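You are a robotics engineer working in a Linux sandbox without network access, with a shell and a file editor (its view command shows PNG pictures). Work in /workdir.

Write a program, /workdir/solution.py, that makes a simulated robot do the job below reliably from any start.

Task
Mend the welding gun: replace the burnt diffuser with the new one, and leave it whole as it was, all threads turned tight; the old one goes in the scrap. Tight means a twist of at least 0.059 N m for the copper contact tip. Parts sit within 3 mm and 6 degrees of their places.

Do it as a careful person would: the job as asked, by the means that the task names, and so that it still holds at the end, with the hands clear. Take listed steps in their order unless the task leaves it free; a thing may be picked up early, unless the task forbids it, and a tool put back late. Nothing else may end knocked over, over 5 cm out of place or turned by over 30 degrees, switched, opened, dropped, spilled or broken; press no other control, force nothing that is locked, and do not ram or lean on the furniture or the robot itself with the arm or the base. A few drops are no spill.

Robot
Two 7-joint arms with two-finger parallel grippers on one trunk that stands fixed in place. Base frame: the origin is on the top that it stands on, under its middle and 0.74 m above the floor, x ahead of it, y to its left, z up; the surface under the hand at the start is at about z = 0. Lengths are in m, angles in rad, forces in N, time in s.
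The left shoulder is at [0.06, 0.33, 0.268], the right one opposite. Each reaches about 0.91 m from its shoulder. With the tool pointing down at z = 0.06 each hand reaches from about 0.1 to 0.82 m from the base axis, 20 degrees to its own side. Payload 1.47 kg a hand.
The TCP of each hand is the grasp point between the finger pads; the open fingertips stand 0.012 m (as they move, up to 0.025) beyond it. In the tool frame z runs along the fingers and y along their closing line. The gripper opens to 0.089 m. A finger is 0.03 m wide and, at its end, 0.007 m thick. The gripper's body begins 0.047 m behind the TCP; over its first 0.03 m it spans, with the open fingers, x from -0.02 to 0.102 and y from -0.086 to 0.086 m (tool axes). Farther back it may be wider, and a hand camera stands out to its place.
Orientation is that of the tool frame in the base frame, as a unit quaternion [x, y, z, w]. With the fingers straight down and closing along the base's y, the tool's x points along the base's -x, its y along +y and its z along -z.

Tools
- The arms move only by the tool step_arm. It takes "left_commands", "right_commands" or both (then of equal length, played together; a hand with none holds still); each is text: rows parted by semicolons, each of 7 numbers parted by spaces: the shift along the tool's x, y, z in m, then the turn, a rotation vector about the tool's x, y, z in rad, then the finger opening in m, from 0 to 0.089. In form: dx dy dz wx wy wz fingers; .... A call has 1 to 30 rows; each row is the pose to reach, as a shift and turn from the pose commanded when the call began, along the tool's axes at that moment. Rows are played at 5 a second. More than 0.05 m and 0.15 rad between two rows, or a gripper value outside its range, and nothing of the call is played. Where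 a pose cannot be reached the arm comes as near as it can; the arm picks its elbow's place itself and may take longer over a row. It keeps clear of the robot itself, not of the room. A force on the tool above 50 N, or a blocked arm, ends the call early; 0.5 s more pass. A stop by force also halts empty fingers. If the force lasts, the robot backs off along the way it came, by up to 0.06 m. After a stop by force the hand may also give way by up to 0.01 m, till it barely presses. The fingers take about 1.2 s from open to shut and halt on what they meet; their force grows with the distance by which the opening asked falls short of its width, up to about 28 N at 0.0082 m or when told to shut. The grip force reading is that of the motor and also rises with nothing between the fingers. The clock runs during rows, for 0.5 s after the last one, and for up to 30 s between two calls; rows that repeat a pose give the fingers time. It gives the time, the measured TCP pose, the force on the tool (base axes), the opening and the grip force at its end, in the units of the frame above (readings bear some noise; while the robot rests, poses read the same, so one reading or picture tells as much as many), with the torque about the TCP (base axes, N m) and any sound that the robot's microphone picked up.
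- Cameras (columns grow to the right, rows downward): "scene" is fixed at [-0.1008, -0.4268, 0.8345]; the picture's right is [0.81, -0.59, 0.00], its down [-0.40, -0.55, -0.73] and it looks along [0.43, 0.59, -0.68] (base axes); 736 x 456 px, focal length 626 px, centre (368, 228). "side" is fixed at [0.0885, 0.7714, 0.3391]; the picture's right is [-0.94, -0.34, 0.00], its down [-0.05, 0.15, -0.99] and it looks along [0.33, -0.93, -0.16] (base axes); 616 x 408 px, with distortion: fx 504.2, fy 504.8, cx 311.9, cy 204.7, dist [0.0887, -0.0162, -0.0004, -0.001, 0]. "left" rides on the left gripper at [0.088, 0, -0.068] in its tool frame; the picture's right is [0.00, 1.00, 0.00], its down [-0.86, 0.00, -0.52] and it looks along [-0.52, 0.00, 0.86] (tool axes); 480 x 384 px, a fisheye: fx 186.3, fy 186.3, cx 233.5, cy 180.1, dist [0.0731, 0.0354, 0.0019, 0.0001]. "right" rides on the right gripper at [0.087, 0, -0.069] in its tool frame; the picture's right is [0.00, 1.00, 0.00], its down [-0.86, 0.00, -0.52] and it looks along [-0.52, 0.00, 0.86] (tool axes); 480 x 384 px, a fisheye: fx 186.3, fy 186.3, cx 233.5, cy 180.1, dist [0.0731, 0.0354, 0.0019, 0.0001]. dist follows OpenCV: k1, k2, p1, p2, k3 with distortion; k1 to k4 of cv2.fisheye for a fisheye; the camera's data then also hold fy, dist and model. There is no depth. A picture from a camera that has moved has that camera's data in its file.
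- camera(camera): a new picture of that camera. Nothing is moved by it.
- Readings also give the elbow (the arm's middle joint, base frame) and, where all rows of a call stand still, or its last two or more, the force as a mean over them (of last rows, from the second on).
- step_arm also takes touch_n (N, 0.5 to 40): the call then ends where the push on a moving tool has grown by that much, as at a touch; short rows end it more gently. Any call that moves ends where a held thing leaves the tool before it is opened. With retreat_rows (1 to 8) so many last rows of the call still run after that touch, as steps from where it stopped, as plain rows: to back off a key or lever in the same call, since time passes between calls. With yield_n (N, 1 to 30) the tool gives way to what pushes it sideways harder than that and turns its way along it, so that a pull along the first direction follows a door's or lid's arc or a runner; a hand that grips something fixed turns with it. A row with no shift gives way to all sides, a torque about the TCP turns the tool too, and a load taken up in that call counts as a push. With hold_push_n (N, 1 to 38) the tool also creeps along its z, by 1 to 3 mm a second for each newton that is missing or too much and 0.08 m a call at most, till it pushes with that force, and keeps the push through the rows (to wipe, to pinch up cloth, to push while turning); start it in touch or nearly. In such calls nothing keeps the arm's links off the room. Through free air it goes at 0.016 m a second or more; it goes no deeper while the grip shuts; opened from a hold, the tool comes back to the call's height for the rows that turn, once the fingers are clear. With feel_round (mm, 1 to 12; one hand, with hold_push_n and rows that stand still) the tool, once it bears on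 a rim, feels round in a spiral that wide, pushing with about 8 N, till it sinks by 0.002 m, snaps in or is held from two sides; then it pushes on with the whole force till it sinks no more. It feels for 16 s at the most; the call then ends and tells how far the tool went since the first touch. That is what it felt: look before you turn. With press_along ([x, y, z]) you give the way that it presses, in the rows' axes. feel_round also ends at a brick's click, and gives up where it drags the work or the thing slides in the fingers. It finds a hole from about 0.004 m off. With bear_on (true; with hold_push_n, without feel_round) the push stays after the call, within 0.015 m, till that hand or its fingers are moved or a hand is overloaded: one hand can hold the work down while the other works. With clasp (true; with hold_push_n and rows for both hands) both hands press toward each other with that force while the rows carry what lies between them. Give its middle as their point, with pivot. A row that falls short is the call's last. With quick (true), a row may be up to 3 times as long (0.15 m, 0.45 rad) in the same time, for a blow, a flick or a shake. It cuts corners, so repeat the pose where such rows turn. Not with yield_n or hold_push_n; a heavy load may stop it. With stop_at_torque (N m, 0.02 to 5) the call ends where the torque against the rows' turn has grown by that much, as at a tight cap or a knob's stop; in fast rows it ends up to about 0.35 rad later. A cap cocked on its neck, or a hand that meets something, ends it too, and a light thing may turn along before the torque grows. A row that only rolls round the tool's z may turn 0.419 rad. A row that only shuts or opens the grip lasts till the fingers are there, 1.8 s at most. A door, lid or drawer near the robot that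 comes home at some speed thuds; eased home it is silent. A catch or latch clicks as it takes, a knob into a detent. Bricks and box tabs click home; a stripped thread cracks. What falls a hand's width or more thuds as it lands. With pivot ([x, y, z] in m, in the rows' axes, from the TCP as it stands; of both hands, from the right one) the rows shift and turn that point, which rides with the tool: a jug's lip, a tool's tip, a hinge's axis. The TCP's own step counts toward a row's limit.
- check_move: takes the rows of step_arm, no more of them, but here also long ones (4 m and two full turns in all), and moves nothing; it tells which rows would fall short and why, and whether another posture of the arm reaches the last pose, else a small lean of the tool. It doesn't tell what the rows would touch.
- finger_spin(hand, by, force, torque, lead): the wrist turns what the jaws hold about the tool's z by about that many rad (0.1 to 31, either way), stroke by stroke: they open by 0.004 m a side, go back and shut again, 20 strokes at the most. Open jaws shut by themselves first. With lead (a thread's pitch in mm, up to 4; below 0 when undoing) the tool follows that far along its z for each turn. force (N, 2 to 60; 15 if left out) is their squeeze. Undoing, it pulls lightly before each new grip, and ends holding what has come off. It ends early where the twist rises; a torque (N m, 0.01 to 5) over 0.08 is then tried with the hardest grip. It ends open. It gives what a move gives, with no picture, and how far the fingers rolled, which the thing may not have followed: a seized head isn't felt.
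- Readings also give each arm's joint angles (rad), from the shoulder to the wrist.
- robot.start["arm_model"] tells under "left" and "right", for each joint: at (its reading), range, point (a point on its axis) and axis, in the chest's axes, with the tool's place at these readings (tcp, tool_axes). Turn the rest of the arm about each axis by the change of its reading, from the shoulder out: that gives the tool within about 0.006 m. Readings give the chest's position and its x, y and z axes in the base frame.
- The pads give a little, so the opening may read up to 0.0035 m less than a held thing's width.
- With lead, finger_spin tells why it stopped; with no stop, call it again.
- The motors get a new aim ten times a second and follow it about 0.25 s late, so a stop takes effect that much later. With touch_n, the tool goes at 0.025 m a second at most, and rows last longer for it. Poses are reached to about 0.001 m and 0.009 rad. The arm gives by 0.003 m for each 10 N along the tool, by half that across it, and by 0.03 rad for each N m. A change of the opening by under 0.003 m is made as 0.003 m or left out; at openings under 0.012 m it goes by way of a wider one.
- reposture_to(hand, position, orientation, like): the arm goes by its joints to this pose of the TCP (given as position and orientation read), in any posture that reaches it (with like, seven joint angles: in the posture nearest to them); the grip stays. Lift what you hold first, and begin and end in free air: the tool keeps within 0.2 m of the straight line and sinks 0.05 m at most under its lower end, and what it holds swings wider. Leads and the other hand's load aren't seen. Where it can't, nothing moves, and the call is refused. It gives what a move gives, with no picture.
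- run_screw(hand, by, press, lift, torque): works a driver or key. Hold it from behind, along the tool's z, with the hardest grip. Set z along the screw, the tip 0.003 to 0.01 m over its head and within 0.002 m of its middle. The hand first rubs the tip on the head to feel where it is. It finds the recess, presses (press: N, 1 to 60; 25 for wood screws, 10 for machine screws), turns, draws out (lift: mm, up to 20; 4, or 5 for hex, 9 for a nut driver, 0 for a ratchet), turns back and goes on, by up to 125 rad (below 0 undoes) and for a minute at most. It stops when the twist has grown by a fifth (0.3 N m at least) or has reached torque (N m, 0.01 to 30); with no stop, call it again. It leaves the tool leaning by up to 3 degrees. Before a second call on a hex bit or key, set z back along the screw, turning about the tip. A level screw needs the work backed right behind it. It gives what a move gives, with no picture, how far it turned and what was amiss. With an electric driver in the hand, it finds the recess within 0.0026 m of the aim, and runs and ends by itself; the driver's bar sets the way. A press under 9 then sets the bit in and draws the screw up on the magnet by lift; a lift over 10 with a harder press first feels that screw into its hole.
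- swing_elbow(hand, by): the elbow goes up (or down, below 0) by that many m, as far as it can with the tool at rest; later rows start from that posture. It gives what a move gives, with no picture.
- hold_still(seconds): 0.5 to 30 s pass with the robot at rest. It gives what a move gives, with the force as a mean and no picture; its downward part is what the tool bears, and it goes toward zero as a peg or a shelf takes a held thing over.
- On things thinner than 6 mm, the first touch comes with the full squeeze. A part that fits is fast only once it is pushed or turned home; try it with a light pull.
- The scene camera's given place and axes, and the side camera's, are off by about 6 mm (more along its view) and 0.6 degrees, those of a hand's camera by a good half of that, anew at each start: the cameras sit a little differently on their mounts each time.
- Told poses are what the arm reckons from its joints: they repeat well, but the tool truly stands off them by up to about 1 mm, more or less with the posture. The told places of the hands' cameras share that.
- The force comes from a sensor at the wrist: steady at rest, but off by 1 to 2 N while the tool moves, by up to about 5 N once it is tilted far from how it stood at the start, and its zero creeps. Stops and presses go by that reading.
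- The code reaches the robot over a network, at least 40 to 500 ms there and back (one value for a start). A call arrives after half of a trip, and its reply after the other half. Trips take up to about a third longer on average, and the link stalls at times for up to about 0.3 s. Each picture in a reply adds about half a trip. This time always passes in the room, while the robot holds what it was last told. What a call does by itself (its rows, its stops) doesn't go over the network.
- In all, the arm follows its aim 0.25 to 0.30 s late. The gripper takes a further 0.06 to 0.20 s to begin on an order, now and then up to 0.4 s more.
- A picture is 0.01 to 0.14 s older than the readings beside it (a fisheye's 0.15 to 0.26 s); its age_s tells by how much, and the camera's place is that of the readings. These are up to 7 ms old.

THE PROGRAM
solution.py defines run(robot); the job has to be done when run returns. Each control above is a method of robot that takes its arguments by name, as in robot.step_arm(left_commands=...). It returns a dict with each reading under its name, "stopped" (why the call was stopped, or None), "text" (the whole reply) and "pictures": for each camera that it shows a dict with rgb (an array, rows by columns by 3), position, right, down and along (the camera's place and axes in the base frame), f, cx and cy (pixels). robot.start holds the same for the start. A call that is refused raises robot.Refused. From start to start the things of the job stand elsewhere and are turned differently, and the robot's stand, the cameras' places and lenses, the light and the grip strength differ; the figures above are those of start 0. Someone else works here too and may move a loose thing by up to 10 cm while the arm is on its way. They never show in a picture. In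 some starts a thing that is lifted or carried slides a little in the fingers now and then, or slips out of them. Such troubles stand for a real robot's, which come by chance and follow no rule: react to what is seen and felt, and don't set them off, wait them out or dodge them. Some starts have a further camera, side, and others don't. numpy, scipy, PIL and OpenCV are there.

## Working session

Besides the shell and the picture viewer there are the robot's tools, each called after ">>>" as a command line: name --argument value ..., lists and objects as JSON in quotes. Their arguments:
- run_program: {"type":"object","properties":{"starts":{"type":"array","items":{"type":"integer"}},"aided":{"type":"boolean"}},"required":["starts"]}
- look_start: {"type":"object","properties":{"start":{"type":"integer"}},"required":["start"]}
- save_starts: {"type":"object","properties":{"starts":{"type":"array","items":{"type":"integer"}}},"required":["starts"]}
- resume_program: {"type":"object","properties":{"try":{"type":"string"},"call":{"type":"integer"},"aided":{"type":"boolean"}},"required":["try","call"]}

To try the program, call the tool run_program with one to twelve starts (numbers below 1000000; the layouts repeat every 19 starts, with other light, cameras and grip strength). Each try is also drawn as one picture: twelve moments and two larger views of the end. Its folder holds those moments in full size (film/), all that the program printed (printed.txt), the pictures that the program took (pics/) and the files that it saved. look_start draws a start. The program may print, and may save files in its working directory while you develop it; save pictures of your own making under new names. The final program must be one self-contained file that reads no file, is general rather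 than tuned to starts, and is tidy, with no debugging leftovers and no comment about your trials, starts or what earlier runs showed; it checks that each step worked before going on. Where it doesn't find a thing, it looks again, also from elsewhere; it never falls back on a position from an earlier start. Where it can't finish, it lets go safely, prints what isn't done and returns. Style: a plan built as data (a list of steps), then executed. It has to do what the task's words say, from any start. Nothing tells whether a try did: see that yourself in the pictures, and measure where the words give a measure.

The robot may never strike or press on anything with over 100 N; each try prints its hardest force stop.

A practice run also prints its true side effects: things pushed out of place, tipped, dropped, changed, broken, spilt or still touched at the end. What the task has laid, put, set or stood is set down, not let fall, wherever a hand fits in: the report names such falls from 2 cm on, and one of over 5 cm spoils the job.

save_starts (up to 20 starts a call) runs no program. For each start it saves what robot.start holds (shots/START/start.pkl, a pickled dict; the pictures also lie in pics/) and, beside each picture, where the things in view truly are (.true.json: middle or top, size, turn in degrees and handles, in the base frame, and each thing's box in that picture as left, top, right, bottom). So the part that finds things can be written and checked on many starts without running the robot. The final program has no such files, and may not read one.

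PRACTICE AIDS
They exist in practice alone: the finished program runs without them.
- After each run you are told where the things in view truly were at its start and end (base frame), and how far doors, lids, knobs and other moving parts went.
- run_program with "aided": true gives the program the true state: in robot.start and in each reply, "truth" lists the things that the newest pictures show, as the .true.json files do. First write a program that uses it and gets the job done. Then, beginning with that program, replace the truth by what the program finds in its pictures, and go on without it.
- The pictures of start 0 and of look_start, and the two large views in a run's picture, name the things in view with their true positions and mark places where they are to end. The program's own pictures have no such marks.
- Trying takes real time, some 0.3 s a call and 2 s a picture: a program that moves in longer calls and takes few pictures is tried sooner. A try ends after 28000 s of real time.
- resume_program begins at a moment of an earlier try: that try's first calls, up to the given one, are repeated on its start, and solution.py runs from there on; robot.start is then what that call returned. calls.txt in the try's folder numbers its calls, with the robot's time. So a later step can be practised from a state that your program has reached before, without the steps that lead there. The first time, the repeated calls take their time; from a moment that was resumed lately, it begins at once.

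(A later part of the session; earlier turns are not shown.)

View /workdir/view/a.png

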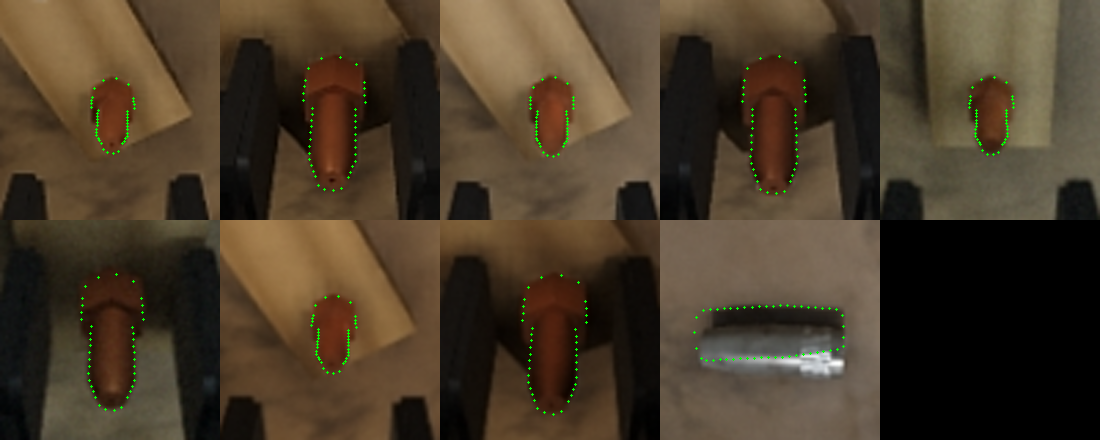

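```bash
cd /workdir && ls dev && cat dev/p_log.py dev/p_hand.py
```

```text
a2.py
aided1.py
camlib.py
data.py
e1.py
e10.py
e11.py
e12.py
e13.py
e14.py
e15.py
e2.py
e3.py
e4.py
e5.py
e6.py
e7.py
e8.py
e9.py
geo.py
lib0.py
mk.py
mont.py
p_find.py
p_hand.py
p_log.py
p_outline.py
p_parts.py
p_view.py
t1.py
vt.py
LOG=open('log.txt','w')
def log(*a):
    import numpy
    with numpy.printoptions(precision=4,suppress=True): print(*a,file=LOG,flush=True)
import numpy as np
from scipy.spatial import cKDTree
from scipy.spatial.transform import Rotation

SAFE_Z = 0.245          # height at which the hand and its load clear everything near the gun
FINGERTIP = 0.025       # how far nearly shut fingers stand beyond the TCP
GIVE = 0.00015          # sideways give of the arm, m per N


class Trouble(Exception):
    """A step did not go as meant; it may be tried again."""


class Dropped(Trouble):
    """The held part has left the fingers."""


def wrap(angle):
    return (angle + np.pi) % (2 * np.pi) - np.pi


def tool_axes(yaw, lean=0.0):
    """Tool frame pointing down, turned by yaw about the vertical and leant about the closing line."""
    return Rotation.from_euler("ZY", [yaw, np.pi + lean]).as_matrix()


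def at_height(point, z):
    return np.array([point[0], point[1], z])


def rows_text(rows):
    return ";".join(" ".join(f"{value:.5f}" for value in row) for row in rows)


class Hand:
    """One arm, moved in base coordinates."""

    def __init__(self, robot, side):
        self.robot, self.side = robot, side
        self.base = np.array([0.06, 0.33 if side == "left" else -0.33])
        self.load = None
        self.read(robot.start)
        self.aim, self.aim_axes, self.opening = self.position, self.axes, min(self.width, 0.089)
        self.yaw = self.unwound(np.arctan2(-self.axes[0, 1], self.axes[1, 1]), self.position)
        self.lean = 0.0

    def read(self, reply):
        side = self.side
        self.reply, self.stopped = reply, reply.get("stopped")
        self.position = np.array(reply[side + "_position"])
        self.axes = Rotation.from_quat(reply[side + "_orientation"]).as_matrix()
        self.force = np.array(reply[side + "_force"])
        self.twist = reply[side + "_moment"][2]
        self.width = reply[side + "_grip_width"]
        if reply.get('heard') or self.stopped: log('   ', side, reply['t'], self.position, self.width, reply.get('heard'), (self.stopped or '')[:130])  #DEV

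    def bearing(self, point):
        return np.arctan2(point[1] - self.base[1], point[0] - self.base[0])

    def unwound(self, yaw, point):
        """The same yaw, counted so that the wrist gets there without passing its stop."""
        return self.bearing(point) + (yaw - self.bearing(point)) % (2 * np.pi)

    def send(self, rows, position, axes, loaded, **options):
        """Play rows and keep track of the commanded pose, which the robot does not report."""
        self.read(self.robot.step_arm(**{self.side + "_commands": rows_text(rows)}, **options))
        reset = self.stopped or options.get("feel_round") or options.get("hold_push_n")
        short = not loaded and np.linalg.norm(self.position - position) > 0.004
        gain = 1.0 if reset or short else 0.0 if loaded else 0.35
        self.aim = position + gain * (self.position - position)
        self.aim_axes = axes @ Rotation.from_rotvec(
            gain * Rotation.from_matrix(axes.T @ self.axes).as_rotvec()).as_matrix()
        if reset or short:
            self.yaw += wrap(np.arctan2(-self.axes[0, 1], self.axes[1, 1]) - self.yaw)
        if self.load and (self.width < 0.004 or "left the" in (self.stopped or "")):
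            raise Dropped(f"the {self.load.name} slipped out of the fingers")
        if not options and (self.stopped or short):
            log(self.reply['text'][:600], self.reply[self.side + '_joint angles'])  #DEV
            raise Trouble(f"the {self.side} hand did not get where it was sent")

    def play(self, poses, loaded=False, **options):
        rows = [[*(self.aim_axes.T @ (position - self.aim)),
                 *Rotation.from_matrix(self.aim_axes.T @ axes).as_rotvec(), self.opening]
                for position, axes in poses]
        self.send(rows, *poses[-1], loaded, **options)

    def move(self, position, yaw=None, lean=None, step=0.035, settle=0, **options):
        """Go in a straight line."""
        start = np.array([*self.aim, self.yaw, self.lean])
        end = np.array([*position, self.yaw if yaw is None else self.unwound(yaw, position),
                        self.lean if lean is None else lean])
        way = end - start
        count = int(max(np.linalg.norm(way[:3]) / step, np.linalg.norm(way[3:]) / 0.13)) + 1
        points = [start + way * min(k + 1, count) / count for k in range(count + settle)]
        batch = 20 if np.linalg.norm(way[3:]) > 2.6 else 30
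        for first in range(0, len(points), batch):
            part = points[first:first + batch]
            self.yaw, self.lean = part[-1][3:]
            self.play([(point[:3], tool_axes(*point[3:])) for point in part], **options)
            if self.stopped:
                break

    def to_height(self, z, **options):
        self.move(at_height(self.aim, z), **options)

    def rise_clear(self):
        """Go up to the travelling height, and bring back an elbow that has swung to the side."""
        if self.position[2] < SAFE_Z - 0.003:
            self.to_height(SAFE_Z)
        joints = self.reply[self.side + "_joint angles"]
        if abs(joints[2]) > 0.5:
            log('reposture', joints)  #DEV
            self.to_height(max(self.aim[2], 0.29))
            mirror, bearing = np.sign(self.base[1]), self.bearing(self.aim)
            upright = [-mirror * bearing, joints[1], 0, joints[3], 0, joints[5], mirror * (self.yaw - bearing - np.pi)]
            try:
                self.read(self.robot.reposture_to(
                    hand=self.side, position=self.aim.tolist(), like=upright,
                    orientation=Rotation.from_matrix(self.aim_axes).as_quat().tolist()))
            except self.robot.Refused as e:
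                log('refused', e)  #DEV
                pass
            log('   ->', self.reply[self.side + "_joint angles"])  #DEV

    def travel(self, position, yaw=None):
        """Go up, across and down."""
        self.rise_clear()
        self.move(at_height(position, max(position[2], SAFE_Z)), yaw, 0.0)
        if position[2] < SAFE_Z:
            self.move(position)

    def fingers(self, opening):
        self.opening = opening
        self.play([(self.aim, self.aim_axes)] * 2, loaded=True)

    def touch_down(self, lowest, force=2.5, step=0.002):
        """Go down till something is felt; tell whether it was."""
        self.to_height(lowest, step=step, touch_n=force)
        return bool(self.stopped)

    def feel_in(self, width):
        """Search round for the opening that the held part is resting beside."""
        self.play([(self.aim, self.aim_axes)] * 3, hold_push_n=5, feel_round=width)

    def strain(self, rise, rest_force):
        """Pull or push a little further, giving way sideways; returns the upward force on the tool."""
        sideways = (self.force - rest_force) * [1, 1, 0]
        self.move(self.aim + GIVE * sideways + [0, 0, rise], settle=1, loaded=True)
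        return self.force[2] - rest_force[2]

    def roll(self, angle, step=0.41, **options):
        """Turn about the fingers' axis, clockwise from above for a positive angle."""
        count = int(abs(angle) / step) + 1
        rows = [[0, 0, 0, 0, 0, angle * (k + 1) / count, self.opening] for k in range(count)]
        self.yaw -= angle
        self.send(rows, self.aim, self.aim_axes @ Rotation.from_euler("z", angle).as_matrix(), True, **options)

    def reaches(self, stops, opening):
        """Whether the hand can pass through these (position, yaw) stops."""
        rows = [[*(self.aim_axes.T @ (position - self.aim)), 0, 0,
                 np.clip(self.yaw - self.unwound(yaw, position), -6.2, 6.2), opening] for position, yaw in stops]
        try:
            reply = self.robot.check_move(**{self.side + "_commands": rows_text(rows)})
        except self.robot.Refused:
            return False
        return "every row is in reach" in reply["text"]
```

```bash
cd /workdir && cat dev/p_view.py dev/p_find.py dev/p_parts.py dev/p_outline.py
```

```text
class View:
    """A hand camera's picture with the camera's pose, corrected by its mounting error."""

    def __init__(self, picture, mount=np.zeros(6)):
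        self.picture = picture
        self.colour = np.log(picture["rgb"].astype(np.float32) + 12)
        self.remount(mount)

    def remount(self, mount):
        told = np.column_stack([self.picture[key] for key in ("right", "down", "along")])
        self.origin = self.picture["position"] + told @ mount[:3]
        self.axes = told @ Rotation.from_rotvec(mount[3:]).as_matrix()
        return self

    def pixels(self, points):
        lens = self.picture
        x, y, z = np.moveaxis((points - self.origin) @ self.axes, -1, 0)
        radius = np.hypot(x, y) + 1e-12
        angle = np.arctan2(radius, z)
        scale = angle * np.polyval([*lens["dist"][::-1], 1], angle ** 2) / radius
        return np.stack([lens["cx"] + lens["f"] * scale * x, lens["cy"] + lens["fy"] * scale * y], -1)

    def sample(self, points):
        """Logarithmic colour at a two-dimensional array of points."""
        return cv2.remap(self.colour, self.pixels(points).astype(np.float32), None, cv2.INTER_CUBIC,
                         borderValue=(np.log(12),) * 3)

    def from_above(self, centre, reach, cell):
        """The level plane through centre as seen from straight above: its points and their colours."""
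        steps = np.arange(-round(reach / cell), round(reach / cell) + 1) * cell
        points = centre + np.stack(np.meshgrid(steps, steps, [0], indexing="ij"), -1)[:, :, 0]
        return points, self.sample(points)


def rim_contrast(grey, inner, outer):
    """For each cell, how much brighter it is all round at the outer radius than at the inner one."""
    sectors = []
    for angles in np.linspace(0, 2 * np.pi, 48, endpoint=False).reshape(8, 6):
        middle = int(max(inner, outer)) + 2
        kernel = np.zeros((2 * middle + 1,) * 2, np.float32)
        for radius, weight in ((inner, -1 / 6), (outer, 1 / 6)):
            for x, y in zip(middle + radius * np.cos(angles), middle + radius * np.sin(angles)):
                i, j = int(x), int(y)
                kernel[i:i + 2, j:j + 2] += weight * np.outer([i + 1 - x, x - i], [j + 1 - y, y - j])
        sectors.append(cv2.filter2D(grey, -1, kernel))
    return np.mean(sectors, 0), np.sort(sectors, 0)[1]


def find_bore(view, near, radius, reach):
    """Centre and distinctness of the clearest dark, level bore of this radius within reach of a point."""
    for cell, span, edge in ((0.0007, reach, 0.0016), (0.00015, 0.0018, 0.001)):
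        points, colour = view.from_above(near, span + radius + 0.003, cell)
        mean, weak = rim_contrast(colour.mean(2), (radius - edge) / cell, (radius + edge) / cell)
        if span == reach:
            score = clearness = np.where(np.linalg.norm(points - near, axis=2) <= span, weak + 0.3 * mean, -9)
        else:
            score = np.where(np.linalg.norm(points - near, axis=2) <= span, mean, -9)
        near = points[np.unravel_index(score.argmax(), score.shape)]
    return near, clearness.max()


def overhead(view, z):
    """The whole bench from above at height z: points, and red, green and blue relative to the bench's own."""
    points, colour = view.from_above(at_height(BENCH_MIDDLE, z), 0.44, CELL)
    rows, columns = view.colour.shape[:2]
    bench = np.median(view.colour[rows // 12:rows // 2, columns // 5:-columns // 5].reshape(-1, 3), 0)
    return points, *np.moveaxis(colour - bench, -1, 0)


def largest_patch(points, mask):
    labels, count = ndimage.label(mask)
    return points[labels == np.bincount(labels[mask]).argmax()] if count else points[mask]


def peaks(points, score, least, most=12):
    """Local maxima of a score, best first."""
    top = (score == ndimage.maximum_filter(score, 9)) & (score > least)
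    return list(points[top][np.argsort(-score[top])][:most])


def find_gun(view):
    """The nozzle's mouth and the heading of the handle, which is known by its red trigger on blue."""
    points, red, green, blue = overhead(view, TRIGGER_Z)
    handle = ndimage.binary_dilation(ndimage.binary_opening(blue - red > 1.1), iterations=8)
    trigger = largest_patch(points, (red - green > 0.5) & handle)
    if len(trigger) * CELL ** 2 < 1.5e-4:
        return None
    trigger = at_height(trigger.mean(0), MOUTH_Z)
    mouth, clearness = find_bore(view, trigger, NOZZLE.bore, 0.14)
    along = trigger - mouth
    if clearness > 0.5 and np.linalg.norm(along) > 0.09:
        return mouth, np.arctan2(along[1], along[0])


def find_tray(view):
    """Middle and heading of the yellow scrap tray."""
    points, red, green, blue = overhead(view, TRAY_SIZE[2])
    yellow = largest_patch(points, (green - blue > 0.4) & (green - red > -0.1))
    if len(yellow) < 100:
        return None
    middle, size, angle = cv2.minAreaRect(yellow[:, :2].astype(np.float32))
    if np.abs(np.sort(size)[::-1] - TRAY_SIZE[:2]).max() < 0.025:
        return at_height(middle, 0), np.radians(angle + 90 * (size[0] < size[1]))


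def find_leaflet(view, gun):
    """The two ends of the edge on which the white leaflet stands."""
    points, red, green, blue = overhead(view, 0)
    white = largest_patch(points, (blue > 0.55) & (blue - red > 0.2) & (points[..., 0] > gun[0] + 0.08))
    if len(white) * CELL ** 2 < 0.008:
        return None
    outline = cv2.approxPolyDP(cv2.convexHull(white[:, :2].astype(np.float32)), 0.006, True)[:, 0]
    edges = np.stack([outline, np.roll(outline, -1, 0)], 1)
    return max(edges, key=lambda edge: edge[0, 1] - edge[1, 1])


def find_rest(view):
    """The two dark holes of the wooden tip rest."""
    points, red, green, blue = overhead(view, REST_SIZE[2])
    dark = rim_contrast(red, 0.001 / CELL, 0.009 / CELL)[1]
    wooden = ndimage.median_filter(red - blue, 9)
    holes = peaks(points, np.where((wooden > -0.1) & (wooden < 0.6), dark, 0), 0.25)
    pairs = [(a, b) for a, b in combinations(holes, 2) if abs(np.linalg.norm(a - b) - HOLE_SPACING) < 0.005]
    return np.array(pairs[0]) if pairs else None


def find_white_spots(view):
    """Places on the bench that look like the new diffuser, the likeliest first."""
    points, red, green, blue = overhead(view, 0.016)
    spot = cv2.GaussianBlur(cv2.dilate(blue, np.ones((3, 3))), None, 0.004 / CELL)
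    ring = np.zeros((25, 25), np.uint8)
    cv2.circle(ring, (12, 12), 12, 1)
    around = ndimage.percentile_filter(blue, 90, footprint=ring)
    return peaks(points, spot - np.maximum(around, 0), 0.2, 5)


@dataclass(frozen=True)
class Part:
    """A round part of the gun. Heights are counted from its foot, with the part upright."""
    name: str
    profile: tuple      # (height, radius) along its outline
    bore: float         # radius of the opening in its top
    width: float        # what the fingers read when they hold it
    pinch: float        # height of the fingertips when it is taken standing
    low_pinch: float    # the same when it is taken lying
    seat: float         # height of its foot when it is home on the gun

    @property
    def length(self):
        return self.profile[-1][0]

    @property
    def radius(self):
        return max(radius for _, radius in self.profile)

    @property
    def opening(self):
        return self.width + 0.016


NOZZLE = Part("gas nozzle", ((0, 0.013), (0.044, 0.013), (0.072, 0.0098)), 0.0074, 0.026, 0.027, 0.025, 0.098)
TIP = Part("contact tip", ((0, 0.003), (0.008, 0.003), (0.008, 0.0075), (0.018, 0.0075), (0.018, 0.005),
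                           (0.034, 0.005), (0.04, 0.003)), 0.0, 0.014, 0.010, 0.013, 0.126)
BURNT = Part("burnt diffuser", ((0, 0.0095), (0.02, 0.0095)), 0.0063, 0.019, 0.004, -0.002, 0.114)
NEW = replace(BURNT, name="new diffuser")


def outline(part, axis, sight, grow, buried):
    """Pieces of a part's outline about its middle, as seen along sight, with the part grown by a margin."""
    side = np.cross(sight, axis)
    side /= np.linalg.norm(side)
    back = np.cross(axis, side)
    eight = (np.arange(8) + 0.5) / 8
    profile = [(height, radius) for height, radius in part.profile if height >= buried]
    pieces = []
    for (h0, r0), (h1, r1) in zip(profile, profile[1:]):
        count = int(np.ceil((h1 - h0) / 0.016))
        for share in (np.arange(count)[:, None] + eight) / max(count, 1):
            pieces += [(h0 + (h1 - h0) * share, r0 + (r1 - r0) * share + grow, 0 * share + angle) for angle in (0, np.pi)]
    for (height, radius), outward in ((max(p for p in profile if p[0] == profile[0][0]), -1), (profile[-1], 1)):
        facing = -outward * axis @ sight
        pieces.append((height + outward * grow + 0 * eight, radius + grow * abs(facing) + 0 * eight,
                       np.sign(facing) * np.pi * (0.1 + 0.8 * eight)))
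    height, radius, angle = np.moveaxis(np.array(pieces), 1, 0)[..., None]
    return (height - part.length / 2) * axis + radius * (np.cos(angle) * side + np.sin(angle) * back)


def outline_contrast(view, part, middles, axis, buried):
    """For each supposed middle, how clearly the colour changes across every piece of the outline."""
    sight = middles.mean(0) - view.origin
    margin = 0.0004 + 0.004 * np.linalg.norm(sight)
    colours = []
    for grow in (-margin, margin):
        pieces = outline(part, axis, sight / np.linalg.norm(sight), grow, buried)
        colours.append(view.sample(middles[:, None] + pieces.reshape(-1, 3)).reshape(len(middles), -1, 8, 3).mean(2))
    step = colours[1] - colours[0]
    brightness = step.mean(2, keepdims=True)
    contrast = np.hypot(brightness[..., 0], 2 * np.linalg.norm(step - brightness, axis=2))
    return np.sqrt(contrast).mean(1) ** 2


def fit_outline(views, part, middle, reach, headings=None, buried=0.0):
    """The middle, axis and score of the best fit near a point: upright, or lying along one of the headings."""
    for span, cell, turn in ((reach, 0.0015, 0), (0.002, 0.0007, 0.09), (0.0008, 0.0002, 0.03)):
        steps = np.arange(-round(span / cell), round(span / cell) + 1) * cell
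        middles = middle + np.stack(np.meshgrid(steps, steps, [0]), -1).reshape(-1, 3)
        if headings is None:
            axes = [UP]
        else:
            headings = np.add.outer(headings, turn * np.arange(-2, 3) if turn else [0]).ravel()
            axes = [np.array([np.cos(heading), np.sin(heading), 0]) for heading in headings]
        scores = np.array([np.mean([outline_contrast(view, part, middles, axis, buried) for view in views], 0)
                           for axis in axes])
        best, place = np.unravel_index(scores.argmax(), scores.shape)
        middle, headings = middles[place], None if headings is None else [headings[best]]
    return middle, axes[best], scores.max()
```

```bash
cd /workdir && cat dev/a2.py; cat dev/vt.py dev/data.py dev/t1.py
```

```text
import json, time
def box(centre, size, yaw=0.0):
    grid = np.stack(np.meshgrid(*[np.linspace(-s / 2, s / 2, int(s / 0.006) + 2) for s in size]), -1).reshape(-1, 3)
    return Rotation.from_euler("z", yaw).apply(grid) + centre
def hand_shape(opening):
    shape = [box([0, 0, -0.11], [0.08, 0.125, 0.126]), box([0.088, 0, -0.075], [0.045, 0.04, 0.05])]
    for side in (-1, 1):
        shape += [box([0, side * (opening / 2 + 0.004), 0.008], [0.03, 0.008, 0.034]),
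                  box([0, side * (opening / 2 + 0.02), -0.028], [0.03, 0.04, 0.04])]
    return np.vstack(shape)
class Part:
    def __init__(s,name,width,length,grip,seat): s.name,s.width,s.length,s.grip,s.seat=name,width,length,grip,seat; s.on_gun=True; s.opening=width+.016; s.foot=None; s.yaws=None
class Job:
    def __init__(s,robot):
        s.robot=robot; s.hands=[Hand(robot,'left'),Hand(robot,'right')]; s.known={t['name']:t for t in robot.start['truth']}
        s.nozzle=Part('gas nozzle',.026,.072,.052,.098); s.tip=Part('copper contact tip',.014,.04,.035,.126); s.old=Part('burnt diffuser',.019,.02,.029,.114); s.new=Part('new diffuser',.019,.02,.029,.114); s.new.on_gun=False
        s.gun=s.at('gas nozzle')*[1,1,0]; s.hand=None
    def at(s,n): return np.array(s.known[n].get('centre',s.known[n].get('top')))
    def see(s,tag,cam=None):
        h=s.hand; r=s.robot.camera(camera=cam or h.side); T={t['name']:t for t in r['truth']}
        for k,t in T.items():
            if k in s.known and np.linalg.norm(np.array(t.get('centre',t.get('top')))-s.at(k))>0.003 and k in ('scrap','leaflet','tip rest'): print('MOVED',k,tag,s.at(k),t.get('centre',t.get('top')))
        s.known.update(T)
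        with open('truths.jsonl','a') as f: f.write(json.dumps(dict(cam=cam or h.side,tag=tag,truth=r['truth'],tcp=h.position.tolist(),R=h.axes.tolist(),w=h.width))+'\n')
        return T
    def inhand(s,tag):
        h=s.hand; p=h.load; T=s.see('held '+p.name+' '+tag)
        if p.name in T:
            d=(h.axes.T@(s.at(p.name)-h.position)-[0,0,p.grip-p.length/2])*1e3; log(tag,p.name,'in hand',d.round(1),T[p.name]['tilt'],h.width)
            if np.abs(d).max()>2.2 or T[p.name]['tilt']>2: print('SLID',tag,p.name,d.round(1),T[p.name]['tilt'],h.width)
    def use(s,hand):
        for h in s.hands:
            park=np.array([.33,.42*np.sign(h.base[1]),.36])
            if h is not hand and np.linalg.norm(h.position-park)>.02: h.travel(park,h.bearing(park)+(1 if h.side=='left' else -1)*1.0)
        s.hand=hand
    def obstacles(s,skip):
        g=s.gun
        o=[box(g+[0,-.06,.05],[.04,.12,.1]),box(g+[0,-.18,.04],[.044,.12,.08]),box(g+[0,0,.085],[.026,.026,.17]),
           box(s.at('tip rest')-[0,0,.003],[.044,.09,.012])]
        t=s.known['scrap']; b=box([0,0,.0125],[.13,.1,.025]); b=b[(abs(b[:,0])>.06)|(abs(b[:,1])>.045)]
        o.append(Rotation.from_euler('z',np.radians(t['yaw'])).apply(b)+s.at('scrap')*[1,1,0])
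        t=s.known['leaflet']; b=box([0,0,0],[.42,.193,0]); b[:,2]=(b[:,1]+.0965)/.193*.265
        o.append(Rotation.from_euler('z',np.radians(t['yaw'])).apply(b)+s.at('leaflet')*[1,1,0])
        for p in (s.nozzle,s.tip,s.old,s.new):
            if p is not skip and not p.on_gun and p.name in s.known: o.append(box(s.at(p.name),[p.width,p.width,p.length]))
        return cKDTree(np.vstack(o))
    def best_yaw(s,hand,point,part,yaws=None):
        hand.rise_clear(); tree=s.obstacles(part); hp=hand_shape(part.opening); c=[]
        for yaw in np.radians(np.arange(0,360,15)) if yaws is None else yaws:
            off=abs(wrap(yaw-hand.bearing(point)-np.pi))
            if off>2.85: continue
            clear=min(tree.query(hp@tool_axes(yaw).T+point+[0,0,dz],distance_upper_bound=0.02)[0].min() for dz in (0,.04,.08))
            c.append((-min(clear,0.02)*100+max(off-1.6,0)*1.0+abs(wrap(yaw-hand.yaw))*0.05,yaw,clear))
        for _,yaw,clear in sorted(c):
            if clear>.004 and hand.reaches([(at_height(point,SAFE_Z),yaw),(point,yaw)],part.opening): log('yaw',hand.side,point,np.degrees(yaw).round(),clear); return yaw
    def stroke_start(s,hand):
        return np.round((hand.bearing(s.gun)+np.pi/2)/(np.pi/3))*np.pi/3
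    def calibrate(s):
        for h in s.hands[::-1]:
            s.use(h); h.opening=.089; y0=h.bearing(s.gun)+np.pi
            views=[(-2.1,.30),(-2.1,.21),(-.7,.21),(.7,.21),(.7,.30),(2.1,.21)]
            for dy,z in views if h.side=='left' else [(-a,b) for a,b in views]:
                p=at_height(s.gun,z); up=at_height(s.gun,max(z,h.position[2]))
                if not h.reaches([(up,y0+dy),(p,y0+dy)],.089): print('calib skip',h.side,dy,z); continue
                h.move(up,y0+dy); h.move(p,settle=1); s.see('calib')
            h.to_height(SAFE_Z)
        s.hand.travel([.2,.1,.33],s.hand.bearing([.2,.1])+1.5); s.see('survey')
    def able(s,*pts):
        return sorted([h for h in s.hands if all(np.linalg.norm(p[:2]-h.base)<.64 for p in pts)],key=lambda h:h is not s.hand)
    def pick(s,part):
        for attempt in range(4):
            foot=s.at(part.name)-[0,0,part.length/2]
            if s.known[part.name]['tilt']>20: raise RuntimeError('lying')
            for h in s.able(foot):
                s.use(h); yaw=s.best_yaw(h,foot+[0,0,part.grip],part,part.yaws)
                if yaw is not None: break
            else: raise RuntimeError('unreachable')
            h.opening=part.opening; h.travel(foot+[0,0,part.length+.06],yaw); s.see('over '+part.name)
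            if np.linalg.norm(s.at(part.name)-foot-[0,0,part.length/2])>.002: print('MOVED',part.name,'on the way',foot,s.at(part.name)); continue
            h.move(foot+[0,0,part.grip],step=.015,settle=1); s.see('around '+part.name)
            if np.linalg.norm(s.at(part.name)-foot-[0,0,part.length/2])>.002: print('MOVED',part.name,'in descent',foot,s.at(part.name)); continue
            h.load=part; h.fingers(0); h.to_height(h.aim[2]+.03,step=.012); s.inhand('lifted'); return
    def pull_nozzle(s):
        h=s.hand; p=s.nozzle; h.opening=p.opening; h.travel(at_height(s.gun,.15),s.stroke_start(h)); h.to_height(.15); f0=h.force; h.load=p; h.fingers(0); top=0
        for i in range(25):
            f=-h.strain(.0015,f0); top=max(top,f)
            if h.position[2]>.158 and f<7: break
        print('pull',round(top,1),i,end=' '); h.move(at_height(s.gun,h.position[2]+.004),loaded=True); h.move(at_height(s.gun,.235),step=.012); p.on_gun=False; s.inhand('lifted')
    def unscrew(s):
        s.use(s.able(s.gun,s.at('tip rest'))[0]); h=s.hand; p=s.tip; y0=s.stroke_start(h); z=.161; h.opening=.026; h.travel(at_height(s.gun,.19),y0); s.see('tip on gun')
        for k in range(14):
            h.move(at_height(s.gun,z),y0); f0=h.force; h.fingers(0); h.roll(-np.pi); z+=.0005
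            if k>=6:
                h.move(at_height(s.gun,z+.003),loaded=True,settle=1)
                if h.force[2]-f0[2]>-3: break
                h.move(at_height(s.gun,z),loaded=True)
            h.fingers(.026); h.roll(np.pi)
        print('strokes',k+1,end=' '); h.load=p; p.on_gun=False; h.to_height(.19,step=.008); s.inhand('lifted')
    def lift_old(s):
        s.use(s.able(s.gun,s.at('scrap'))[0]); h=s.hand; p=s.old; h.opening=p.opening; h.travel(at_height(s.gun,.18),s.stroke_start(h)); s.see('old on gun'); h.to_height(.143,step=.015,settle=1); h.load=p; h.fingers(0); h.to_height(.18,step=.008); p.on_gun=False; s.inhand('lifted')
    def let_go(s):
        h=s.hand; p=h.load; h.load=None; h.fingers(p.opening); h.to_height(h.aim[2]+p.length-p.grip+.05,step=.02); s.see('stands '+p.name); log(s.known[p.name])
    def stand(s):
        h=s.hand; p=h.load; tree=s.obstacles(p); c=[]
        for x in np.arange(.15,.42,.02):
            for y in np.arange(-.3,.3,.02):
                q=np.array([x,y,.02])
                if np.linalg.norm(q[:2]-s.at('scrap')[:2])>.06 and np.linalg.norm(q[:2]-h.base)>.22: c.append((-min(tree.query(q)[0],.075)+.05*np.linalg.norm(q-s.gun),x,y))
        for _,x,y in sorted(c):
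            q=np.array([x,y,p.grip]); yaw=s.best_yaw(h,q,p)
            if yaw is not None: break
        h.travel(q+[0,0,.025],yaw); s.inhand('over spot'); h.touch_down(p.grip-.01); s.let_go()
    def rest(s):
        h=s.hand; p=h.load; c=s.at('tip rest')*[1,1,0]; a=np.radians(s.known['tip rest']['yaw']); hole=c-.024*np.array([np.cos(a),np.sin(a),0])
        yaw=s.best_yaw(h,hole+[0,0,.045],p); h.travel(c+[0,0,.07],yaw); s.inhand('over rest'); h.touch_down(.04); top=h.position[2]
        h.to_height(top+.005); h.move(hole+[0,0,top+.005]); h.touch_down(.035)
        if h.position[2]>top-.005: log('feel'); h.feel_in(3)
        log('rest',top,h.position); p.yaws=yaw+np.arange(6)*np.pi/3
        if h.position[2]>top-.005: raise RuntimeError('not in rest')
        s.let_go()
    def scrap(s):
        h=s.hand; p=h.load; q=s.at('scrap')+[0,0,.029]; h.travel(q+[0,0,.06],s.best_yaw(h,q,p)); s.inhand('over tray'); h.move(s.at('scrap')+[0,0,.045]); h.touch_down(.025); s.let_go()
    def post(s):
        h=s.hand; h.travel(at_height(s.gun,.178),h.bearing(s.gun)+np.pi/2*(1 if h.side=='left' else -1)); s.inhand('over gun'); h.touch_down(.135)
        for w in (3,3,4):
            if h.position[2]>.153: log('feel'); h.feel_in(w)
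        log('new at',h.position)
        if h.position[2]>.153: raise RuntimeError('not on post')
        s.let_go(); s.new.on_gun=True
    def thread(s):
        h=s.hand; y1=s.stroke_start(h)+np.pi; h.travel(at_height(s.gun,.185),y1); s.inhand('over gun'); h.move(s.gun+h.axes[:,1]*.0035+[0,0,.18]); h.touch_down(.16,step=.001); rim=h.position[2]
        h.to_height(rim+.002); h.move(at_height(s.gun,rim+.002)); h.touch_down(rim-.008,step=.001); z0=h.position[2]
        for w in (2,3,3):
            if h.position[2]>rim-.003: log('feel'); h.feel_in(w)
        log('tip rim',rim,z0,h.position)
        if h.position[2]>rim-.003: raise RuntimeError('not in thread')
        h.load=None; h.fingers(.026); z=.165; s.tip.on_gun=True
        for k in range(14):
            h.move(at_height(s.gun,z),y1); m0=h.twist; h.fingers(0); h.roll(np.pi,step=.2,stop_at_torque=.06); z=max(z-.0005,.161)
            if h.stopped: break
            h.fingers(.026); h.roll(-np.pi)
        turns=(k+(y1-h.yaw)/np.pi)/2; ms=[]
        for j in range(3):
            h.roll(.02 if j<4 else .08); ms.append(round(h.twist-m0,2))
            if h.reply.get('heard'): print('HEARD',h.reply['heard'])
        print('turns',round(turns,2),ms[:4],max(ms),end=' '); h.fingers(.026); h.to_height(.2); s.see('tip tight'); log(s.known[s.tip.name])
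    def refit(s):
        h=s.hand; p=h.load; h.travel(at_height(s.gun,.232),s.stroke_start(h)); s.inhand('over gun'); f0=h.force; h.touch_down(.15,4,.004); log('nozzle touch',h.position)
        for w in (3,3,4):
            if h.position[2]>.172: log('feel'); h.feel_in(w)
        if h.position[2]>.172: raise RuntimeError('nozzle high')
        h.load=None; h.fingers(p.opening); h.to_height(.215); h.fingers(0); f0=h.force; h.touch_down(.185); log('on top',h.position)
        for i in range(30):
            f=h.strain(-.0015,f0); log(h.position,h.force)
            if h.reply.get('heard') or f>38: break
        print('press',round(fp,1) if 0 else round(f,1),h.reply.get('heard'),end=' '); h.move(at_height(s.gun,.205),loaded=True); h.touch_down(.185); print('top',h.position[2]); h.to_height(SAFE_Z); s.see('done'); log(s.known[p.name])
def run(robot):
    t0=time.time(); j=Job(robot)
    try:
        j.calibrate(); j.pull_nozzle(); j.stand(); j.unscrew(); j.rest(); j.lift_old(); j.scrap(); j.pick(j.new); j.post(); j.pick(j.tip); j.thread(); j.pick(j.nozzle); j.refit()
    except Dropped as e:
        h=j.hand; print('DROPPED',e,h.reply['t'],h.position,h.reply.get('heard')); n=h.load.name
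        for i in range(2): j.see('slipped','scene'); j.see('slipped'); print(j.known[n]['centre'],j.known[n]['tilt']); robot.hold_still(seconds=2)
    except Exception as e:
        import traceback; log(traceback.format_exc()); print('FAILED',repr(e))
    log('real',time.time()-t0)
import sys; sys.path.insert(0,'/workdir/dev')
from data import *
from scipy.spatial.transform import Rotation
from scipy.optimize import least_squares
from scipy import ndimage
np.set_printoptions(precision=2,suppress=True,linewidth=160)
exec(open('/workdir/dev/p_view.py').read())
def fit_mount(views,found):
    pix=[v.pixels(p) for v,p in zip(views,found)]; z=found[0][2]
    def res(q):
        m=q[:6]*([.0035]*3+[.006]*3); g=np.array([q[6],q[7],z])
        return np.concatenate([q[:6]]+[(v.remount(m).pixels(g)-p)/.6 for v,p in zip(views,pix)])
    r=least_squares(res,[0]*6+list(np.mean(found,0)[:2]),loss='soft_l1',f_scale=1.5,x_scale=[1]*6+[.001]*2)
    return r.x[:6]*([.0035]*3+[.006]*3),r.x[6:],r.fun[6:]*.6
from itertools import combinations
from types import SimpleNamespace as NS
def at_height(point, z): return np.array([point[0], point[1], z])
BENCH_MIDDLE=(.27,0); CELL=.002; TRIGGER_Z=.095; MOUTH_Z=.17; NOZZLE=NS(bore=.0074); TRAY_SIZE=np.array([.13,.1,.025]); REST_SIZE=[.09,.044,.018]; HOLE_SPACING=.048
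exec(open('/workdir/dev/p_find.py').read())
def allT(S):
    T={}
    for s in S[::-1]: T.update(s['T'])
    return T
def C(t): return np.array(t.get('centre',t.get('top')))
from dataclasses import dataclass, replace
UP=np.array([0,0,1.]); TRIGGER_Z=.07
exec(open('/workdir/dev/p_parts.py').read()); exec(open('/workdir/dev/p_outline.py').read())
def mounts(S):
    out={}
    for cam in ('left','right'):
        R=[s for s in S if s['tag']=='calib' and s['cam']==cam]; c=np.array(R[0]['T']['gas nozzle']['centre']); c[2]=.17
        V=[View(load(s['file'])) for s in R]; m,g,res=fit_mount(V,[find_bore(v,c,.0074,.02)[0] for v in V]); out[cam]=m
    return out
def draw(v,part,mid,axis,buried=0,half=40,size=220):
    im=v.picture['rgb']; uv=v.pixels(mid).astype(int); k=size/2/half
    im=cv2.resize(np.pad(im,((200,200),(200,200),(0,0)))[uv[1]+200-half:uv[1]+200+half,uv[0]+200-half:uv[0]+200+half],(size,size),interpolation=cv2.INTER_CUBIC)
    s=mid-v.origin
    for q in v.pixels(mid+outline(part,axis,s/np.linalg.norm(s),0,buried).reshape(-1,3)[::2]):
        x,y=((q-uv+half+.5)*k).astype(int); cv2.circle(im,(int(x),int(y)),1,(0,255,0),-1)
    return im
import sys; sys.path.insert(0,'/workdir/dev')
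from camlib import *
import glob,os
def shots(run):
    files=sorted([f for f in glob.glob(run+'/pics/*.png') if not os.path.basename(f).startswith('000_')],key=lambda f:int(os.path.basename(f).split('_')[0]))
    rec=[json.loads(l) for l in open(run+'/truths.jsonl')]
    out=[]
    for f,r in zip(files,rec):
        r['file']=f; r['T']={t['name']:t for t in r['truth']}; out.append(r)
    return out
def crop(r,name,half=45,scale=4):
    c=load(r['file']); t=r['T'][name]; uv=project(c,t.get('centre',t.get('top'))).astype(int)
    im=np.pad(c['rgb'],((200,200),(200,200),(0,0)))[uv[1]+200-half:uv[1]+200+half,uv[0]+200-half:uv[0]+200+half]
    return cv2.resize(im,None,fx=scale,fy=scale,interpolation=cv2.INTER_CUBIC)
def grid(ims,cols,out):
    h,w=ims[0].shape[:2]; ims=ims+[np.zeros_like(ims[0])]*(-len(ims)%cols)
    Image.fromarray(np.vstack([np.hstack(ims[i:i+cols]) for i in range(0,len(ims),cols)])).save(out)
import sys; sys.path.insert(0,'dev')
from vt import *
import time
for run in sorted(glob.glob('runs/02[01]_start*')):
    S=shots(run); T=allT(S); out=[run[-2:]]
    for s in S:
        v=View(load(s['file'])); g=C(T['gas nozzle']); t=time.time()
        f=lambda d:f'{np.linalg.norm(d[:2])*1e3:3.0f}'
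        a=find_gun(v); out+=['|G',f(a[0]-g)+f' {np.degrees(a[1])+90:3.0f}' if a else '  -    ']
        a=find_tray(v); out+=['T',f(a[0]-C(T['scrap']))+f" {(np.degrees(a[1])-T['scrap']['yaw']+90)%180-90:3.0f}" if a else '  -    ']
        a=find_leaflet(v,g); L=T['leaflet']; y=np.radians(L['yaw']); n=np.array([-np.sin(y),np.cos(y)])
        out+=['L',' '.join(f'{(q-C(L)[:2])@n*1e3+96.5:3.0f}' for q in a)+f' {np.linalg.norm(a[0]-a[1]):.2f}' if a is not None else '  -         ']
        a=find_rest(v); out+=['R',f(a.mean(0)-C(T['tip rest'])) if a is not None else '  -']
        a=find_white_spots(v); d=[np.linalg.norm((q-C(T['new diffuser']))[:2]) for q in a]; out+=['D',f'{np.argmin(d)}/{len(d)} {min(d)*1e3:3.0f}' if a else '  -    ']
    print(*out,round(time.time()-t,1))
```

View /workdir/start0/pics/000_scene.png

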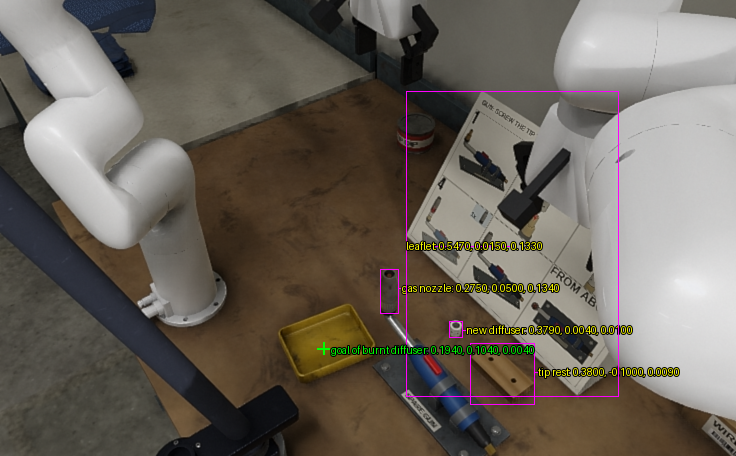

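```bash
cd /workdir && python3 dev/t1.py; cat dev/camlib.py; ls runs | tail -50 | tr '\n' ' '
```

```text
19 |G   3  -1 T   3  -0 L   1  -1 0.25 R 315 D 0/5   8 |G   2   1 T  10   3 L   4   6 0.27 R   2 D 0/5   6 0.5
20 |G   4  -0 T   5  -2 L   2  -1 0.43 R   5 D 1/5   6 |G   6  -1 T   6  -2 L   3   4 0.43 R   5 D 0/5  16 0.5
21 |G   5  -1 T   8  -1 L   5  -2 0.41 R   7 D 0/5  14 |G   6   1 T  11   1 L   6   6 0.11 R   4 D 3/5   9 0.5
22 |G   5   0 T   7   0 L   3   6 0.41 R   2 D 1/5  11 |G   1   0 T   6   0 L   3   7 0.43 R   1 D 0/5   5 0.5
23 |G   3   0 T   2   1 L   3  -1 0.42 R   5 D 0/5   8 |G   3   0 T   9  -1 L   5   5 0.37 R   2 D 0/5   5 0.5
24 |G   -     T   8  -1 L  -1   4 0.41 R   7 D 2/5   2 |G   1   0 T   2   0 L   3   7 0.43 R   0 D 0/5   6 0.6
25 |G   2  -0 T   5   0 L   9   3 0.42 R   0 D 0/5   5 |G   4   0 T   8  -0 L  12  16 0.43 R   6 D 0/5   6 0.5
26 |G   4  -1 T   3  -1 L   3   2 0.42 R   6 D 1/5   8 |G   1  -0 T   3  -1 L   5   6 0.43 R   2 D 0/5   7 0.6
27 |G   4   0 T   5  -1 L  10  11 0.43 R   4 D 1/5   8 |G   7   0 T  14  -3 L   1   5 0.42 R   5 D 0/5  14 0.6
28 |G   2  -0 T   4   0 L   3  -0 0.42 R   3 D 1/5   5 |G   6  -0 T   -     L   9   4 0.42 R   4 D 0/5   4 0.5
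29 |G   5   0 T   7   0 L   5   1 0.42 R  65 D 4/5   5 |G   2  -0 T   5   1 L   9   4 0.42 R   1 D 0/5   5 0.5
30 |G   3  -1 T   3   0 L   7   5 0.42 R   4 D 2/5   6 |G   3  -0 T   9   0 L   7   8 0.34 R   1 D 0/5   9 0.5
31 |G   3  -0 T   1   1 L  10   6 0.41 R   4 D 2/5   6 |G   7  -0 T  14  -1 L   6   5 0.42 R   5 D 0/5   3 0.5
32 |G   2  -1 T   5  -0 L   2   1 0.42 R   4 D 3/5   2 |G   1  -1 T   7   1 L   0   5 0.43 R   4 D 1/5   4 0.5
33 |G   5   0 T   1  -0 L  -1  -4 0.17 R  46 D 1/5   5 |G   3   1 T  12  -0 L   1   4 0.39 R   4 D 0/5   9 0.5
34 |G   2   0 T   4  -0 L   6   6 0.28 R   1 D 1/5   6 |G   7  -0 T  13  -1 L   6  11 0.25 R   6 D 0/5   9 0.5
35 |G   3  -1 T   6   0 L   8  -2 0.42 R   6 D 1/5  11 |G   3  -1 T   5   1 L   1  -4 0.41 R   6 D 0/5  10 0.5
36 |G   4   0 T   7  -0 L  -7  -4 0.41 R   8 D 0/5  12 |G   4  -0 T   3  -1 L   4   9 0.42 R   2 D 0/5   2 0.5
37 |G   2  -0 T   5   0 L   7   3 0.42 R   3 D 0/5   9 |G   8   0 T   -     L   6   8 0.21 R   4 D 0/5   7 0.5
import numpy as np, json, cv2
from PIL import Image
def load(path):
    c=json.load(open(path[:-4]+'.json'))
    for k in ('position','right','down','along','dist'):
        if k in c: c[k]=np.array(c[k])
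    c['rgb']=np.array(Image.open(path).convert('RGB')); return c
def project(c,P):
    P=np.asarray(P,float); d=P-c['position']
    x,y,z=d@c['right'],d@c['down'],d@c['along']
    if c.get('model')=='fisheye':
        r=np.hypot(x,y)+1e-12; t=np.arctan2(r,z); k=c['dist']; t2=t*t
        s=t*(1+t2*(k[0]+t2*(k[1]+t2*(k[2]+t2*k[3]))))/r
        u,v=x*s,y*s
    else:
        u,v=x/z,y/z
        if 'dist' in c:
            k1,k2,p1,p2,k3=c['dist']; r2=u*u+v*v; s=1+r2*(k1+r2*(k2+r2*k3))
            u,v=u*s+2*p1*u*v+p2*(r2+2*u*u), v*s+p1*(r2+2*v*v)+2*p2*u*v
    return np.stack([c['cx']+c['f']*u,c['cy']+c.get('fy',c['f'])*v],-1)
def ortho(c,centre,half,z,res):
    n=int(2*half/res); a=(np.arange(n)-(n-1)/2)*res
    X,Y=np.meshgrid(centre[0]-a,centre[1]-a,indexing='ij')
    uv=project(c,np.stack([X,Y,np.full_like(X,z)],-1)).astype(np.float32)
    return cv2.remap(c['rgb'],uv[...,0],uv[...,1],cv2.INTER_CUBIC)
014_start4 015_start1 015_start12 015_start5 015_start8 016_start1 016_start10 016_start11 016_start12 016_start13 016_start5 016_start8 016_start9 017_start9 018_start1 018_start10 018_start12 018_start13 018_start14 018_start15 018_start16 018_start17 018_start18 018_start3 018_start7 018_start9 019_start0 020_start19 020_start20 020_start21 020_start22 020_start23 020_start24 020_start25 020_start26 020_start27 020_start28 021_start29 021_start30 021_start31 021_start32 021_start33 021_start34 021_start35 021_start36 021_start37 022_start10 022_start23 022_start38 022_start4 
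```

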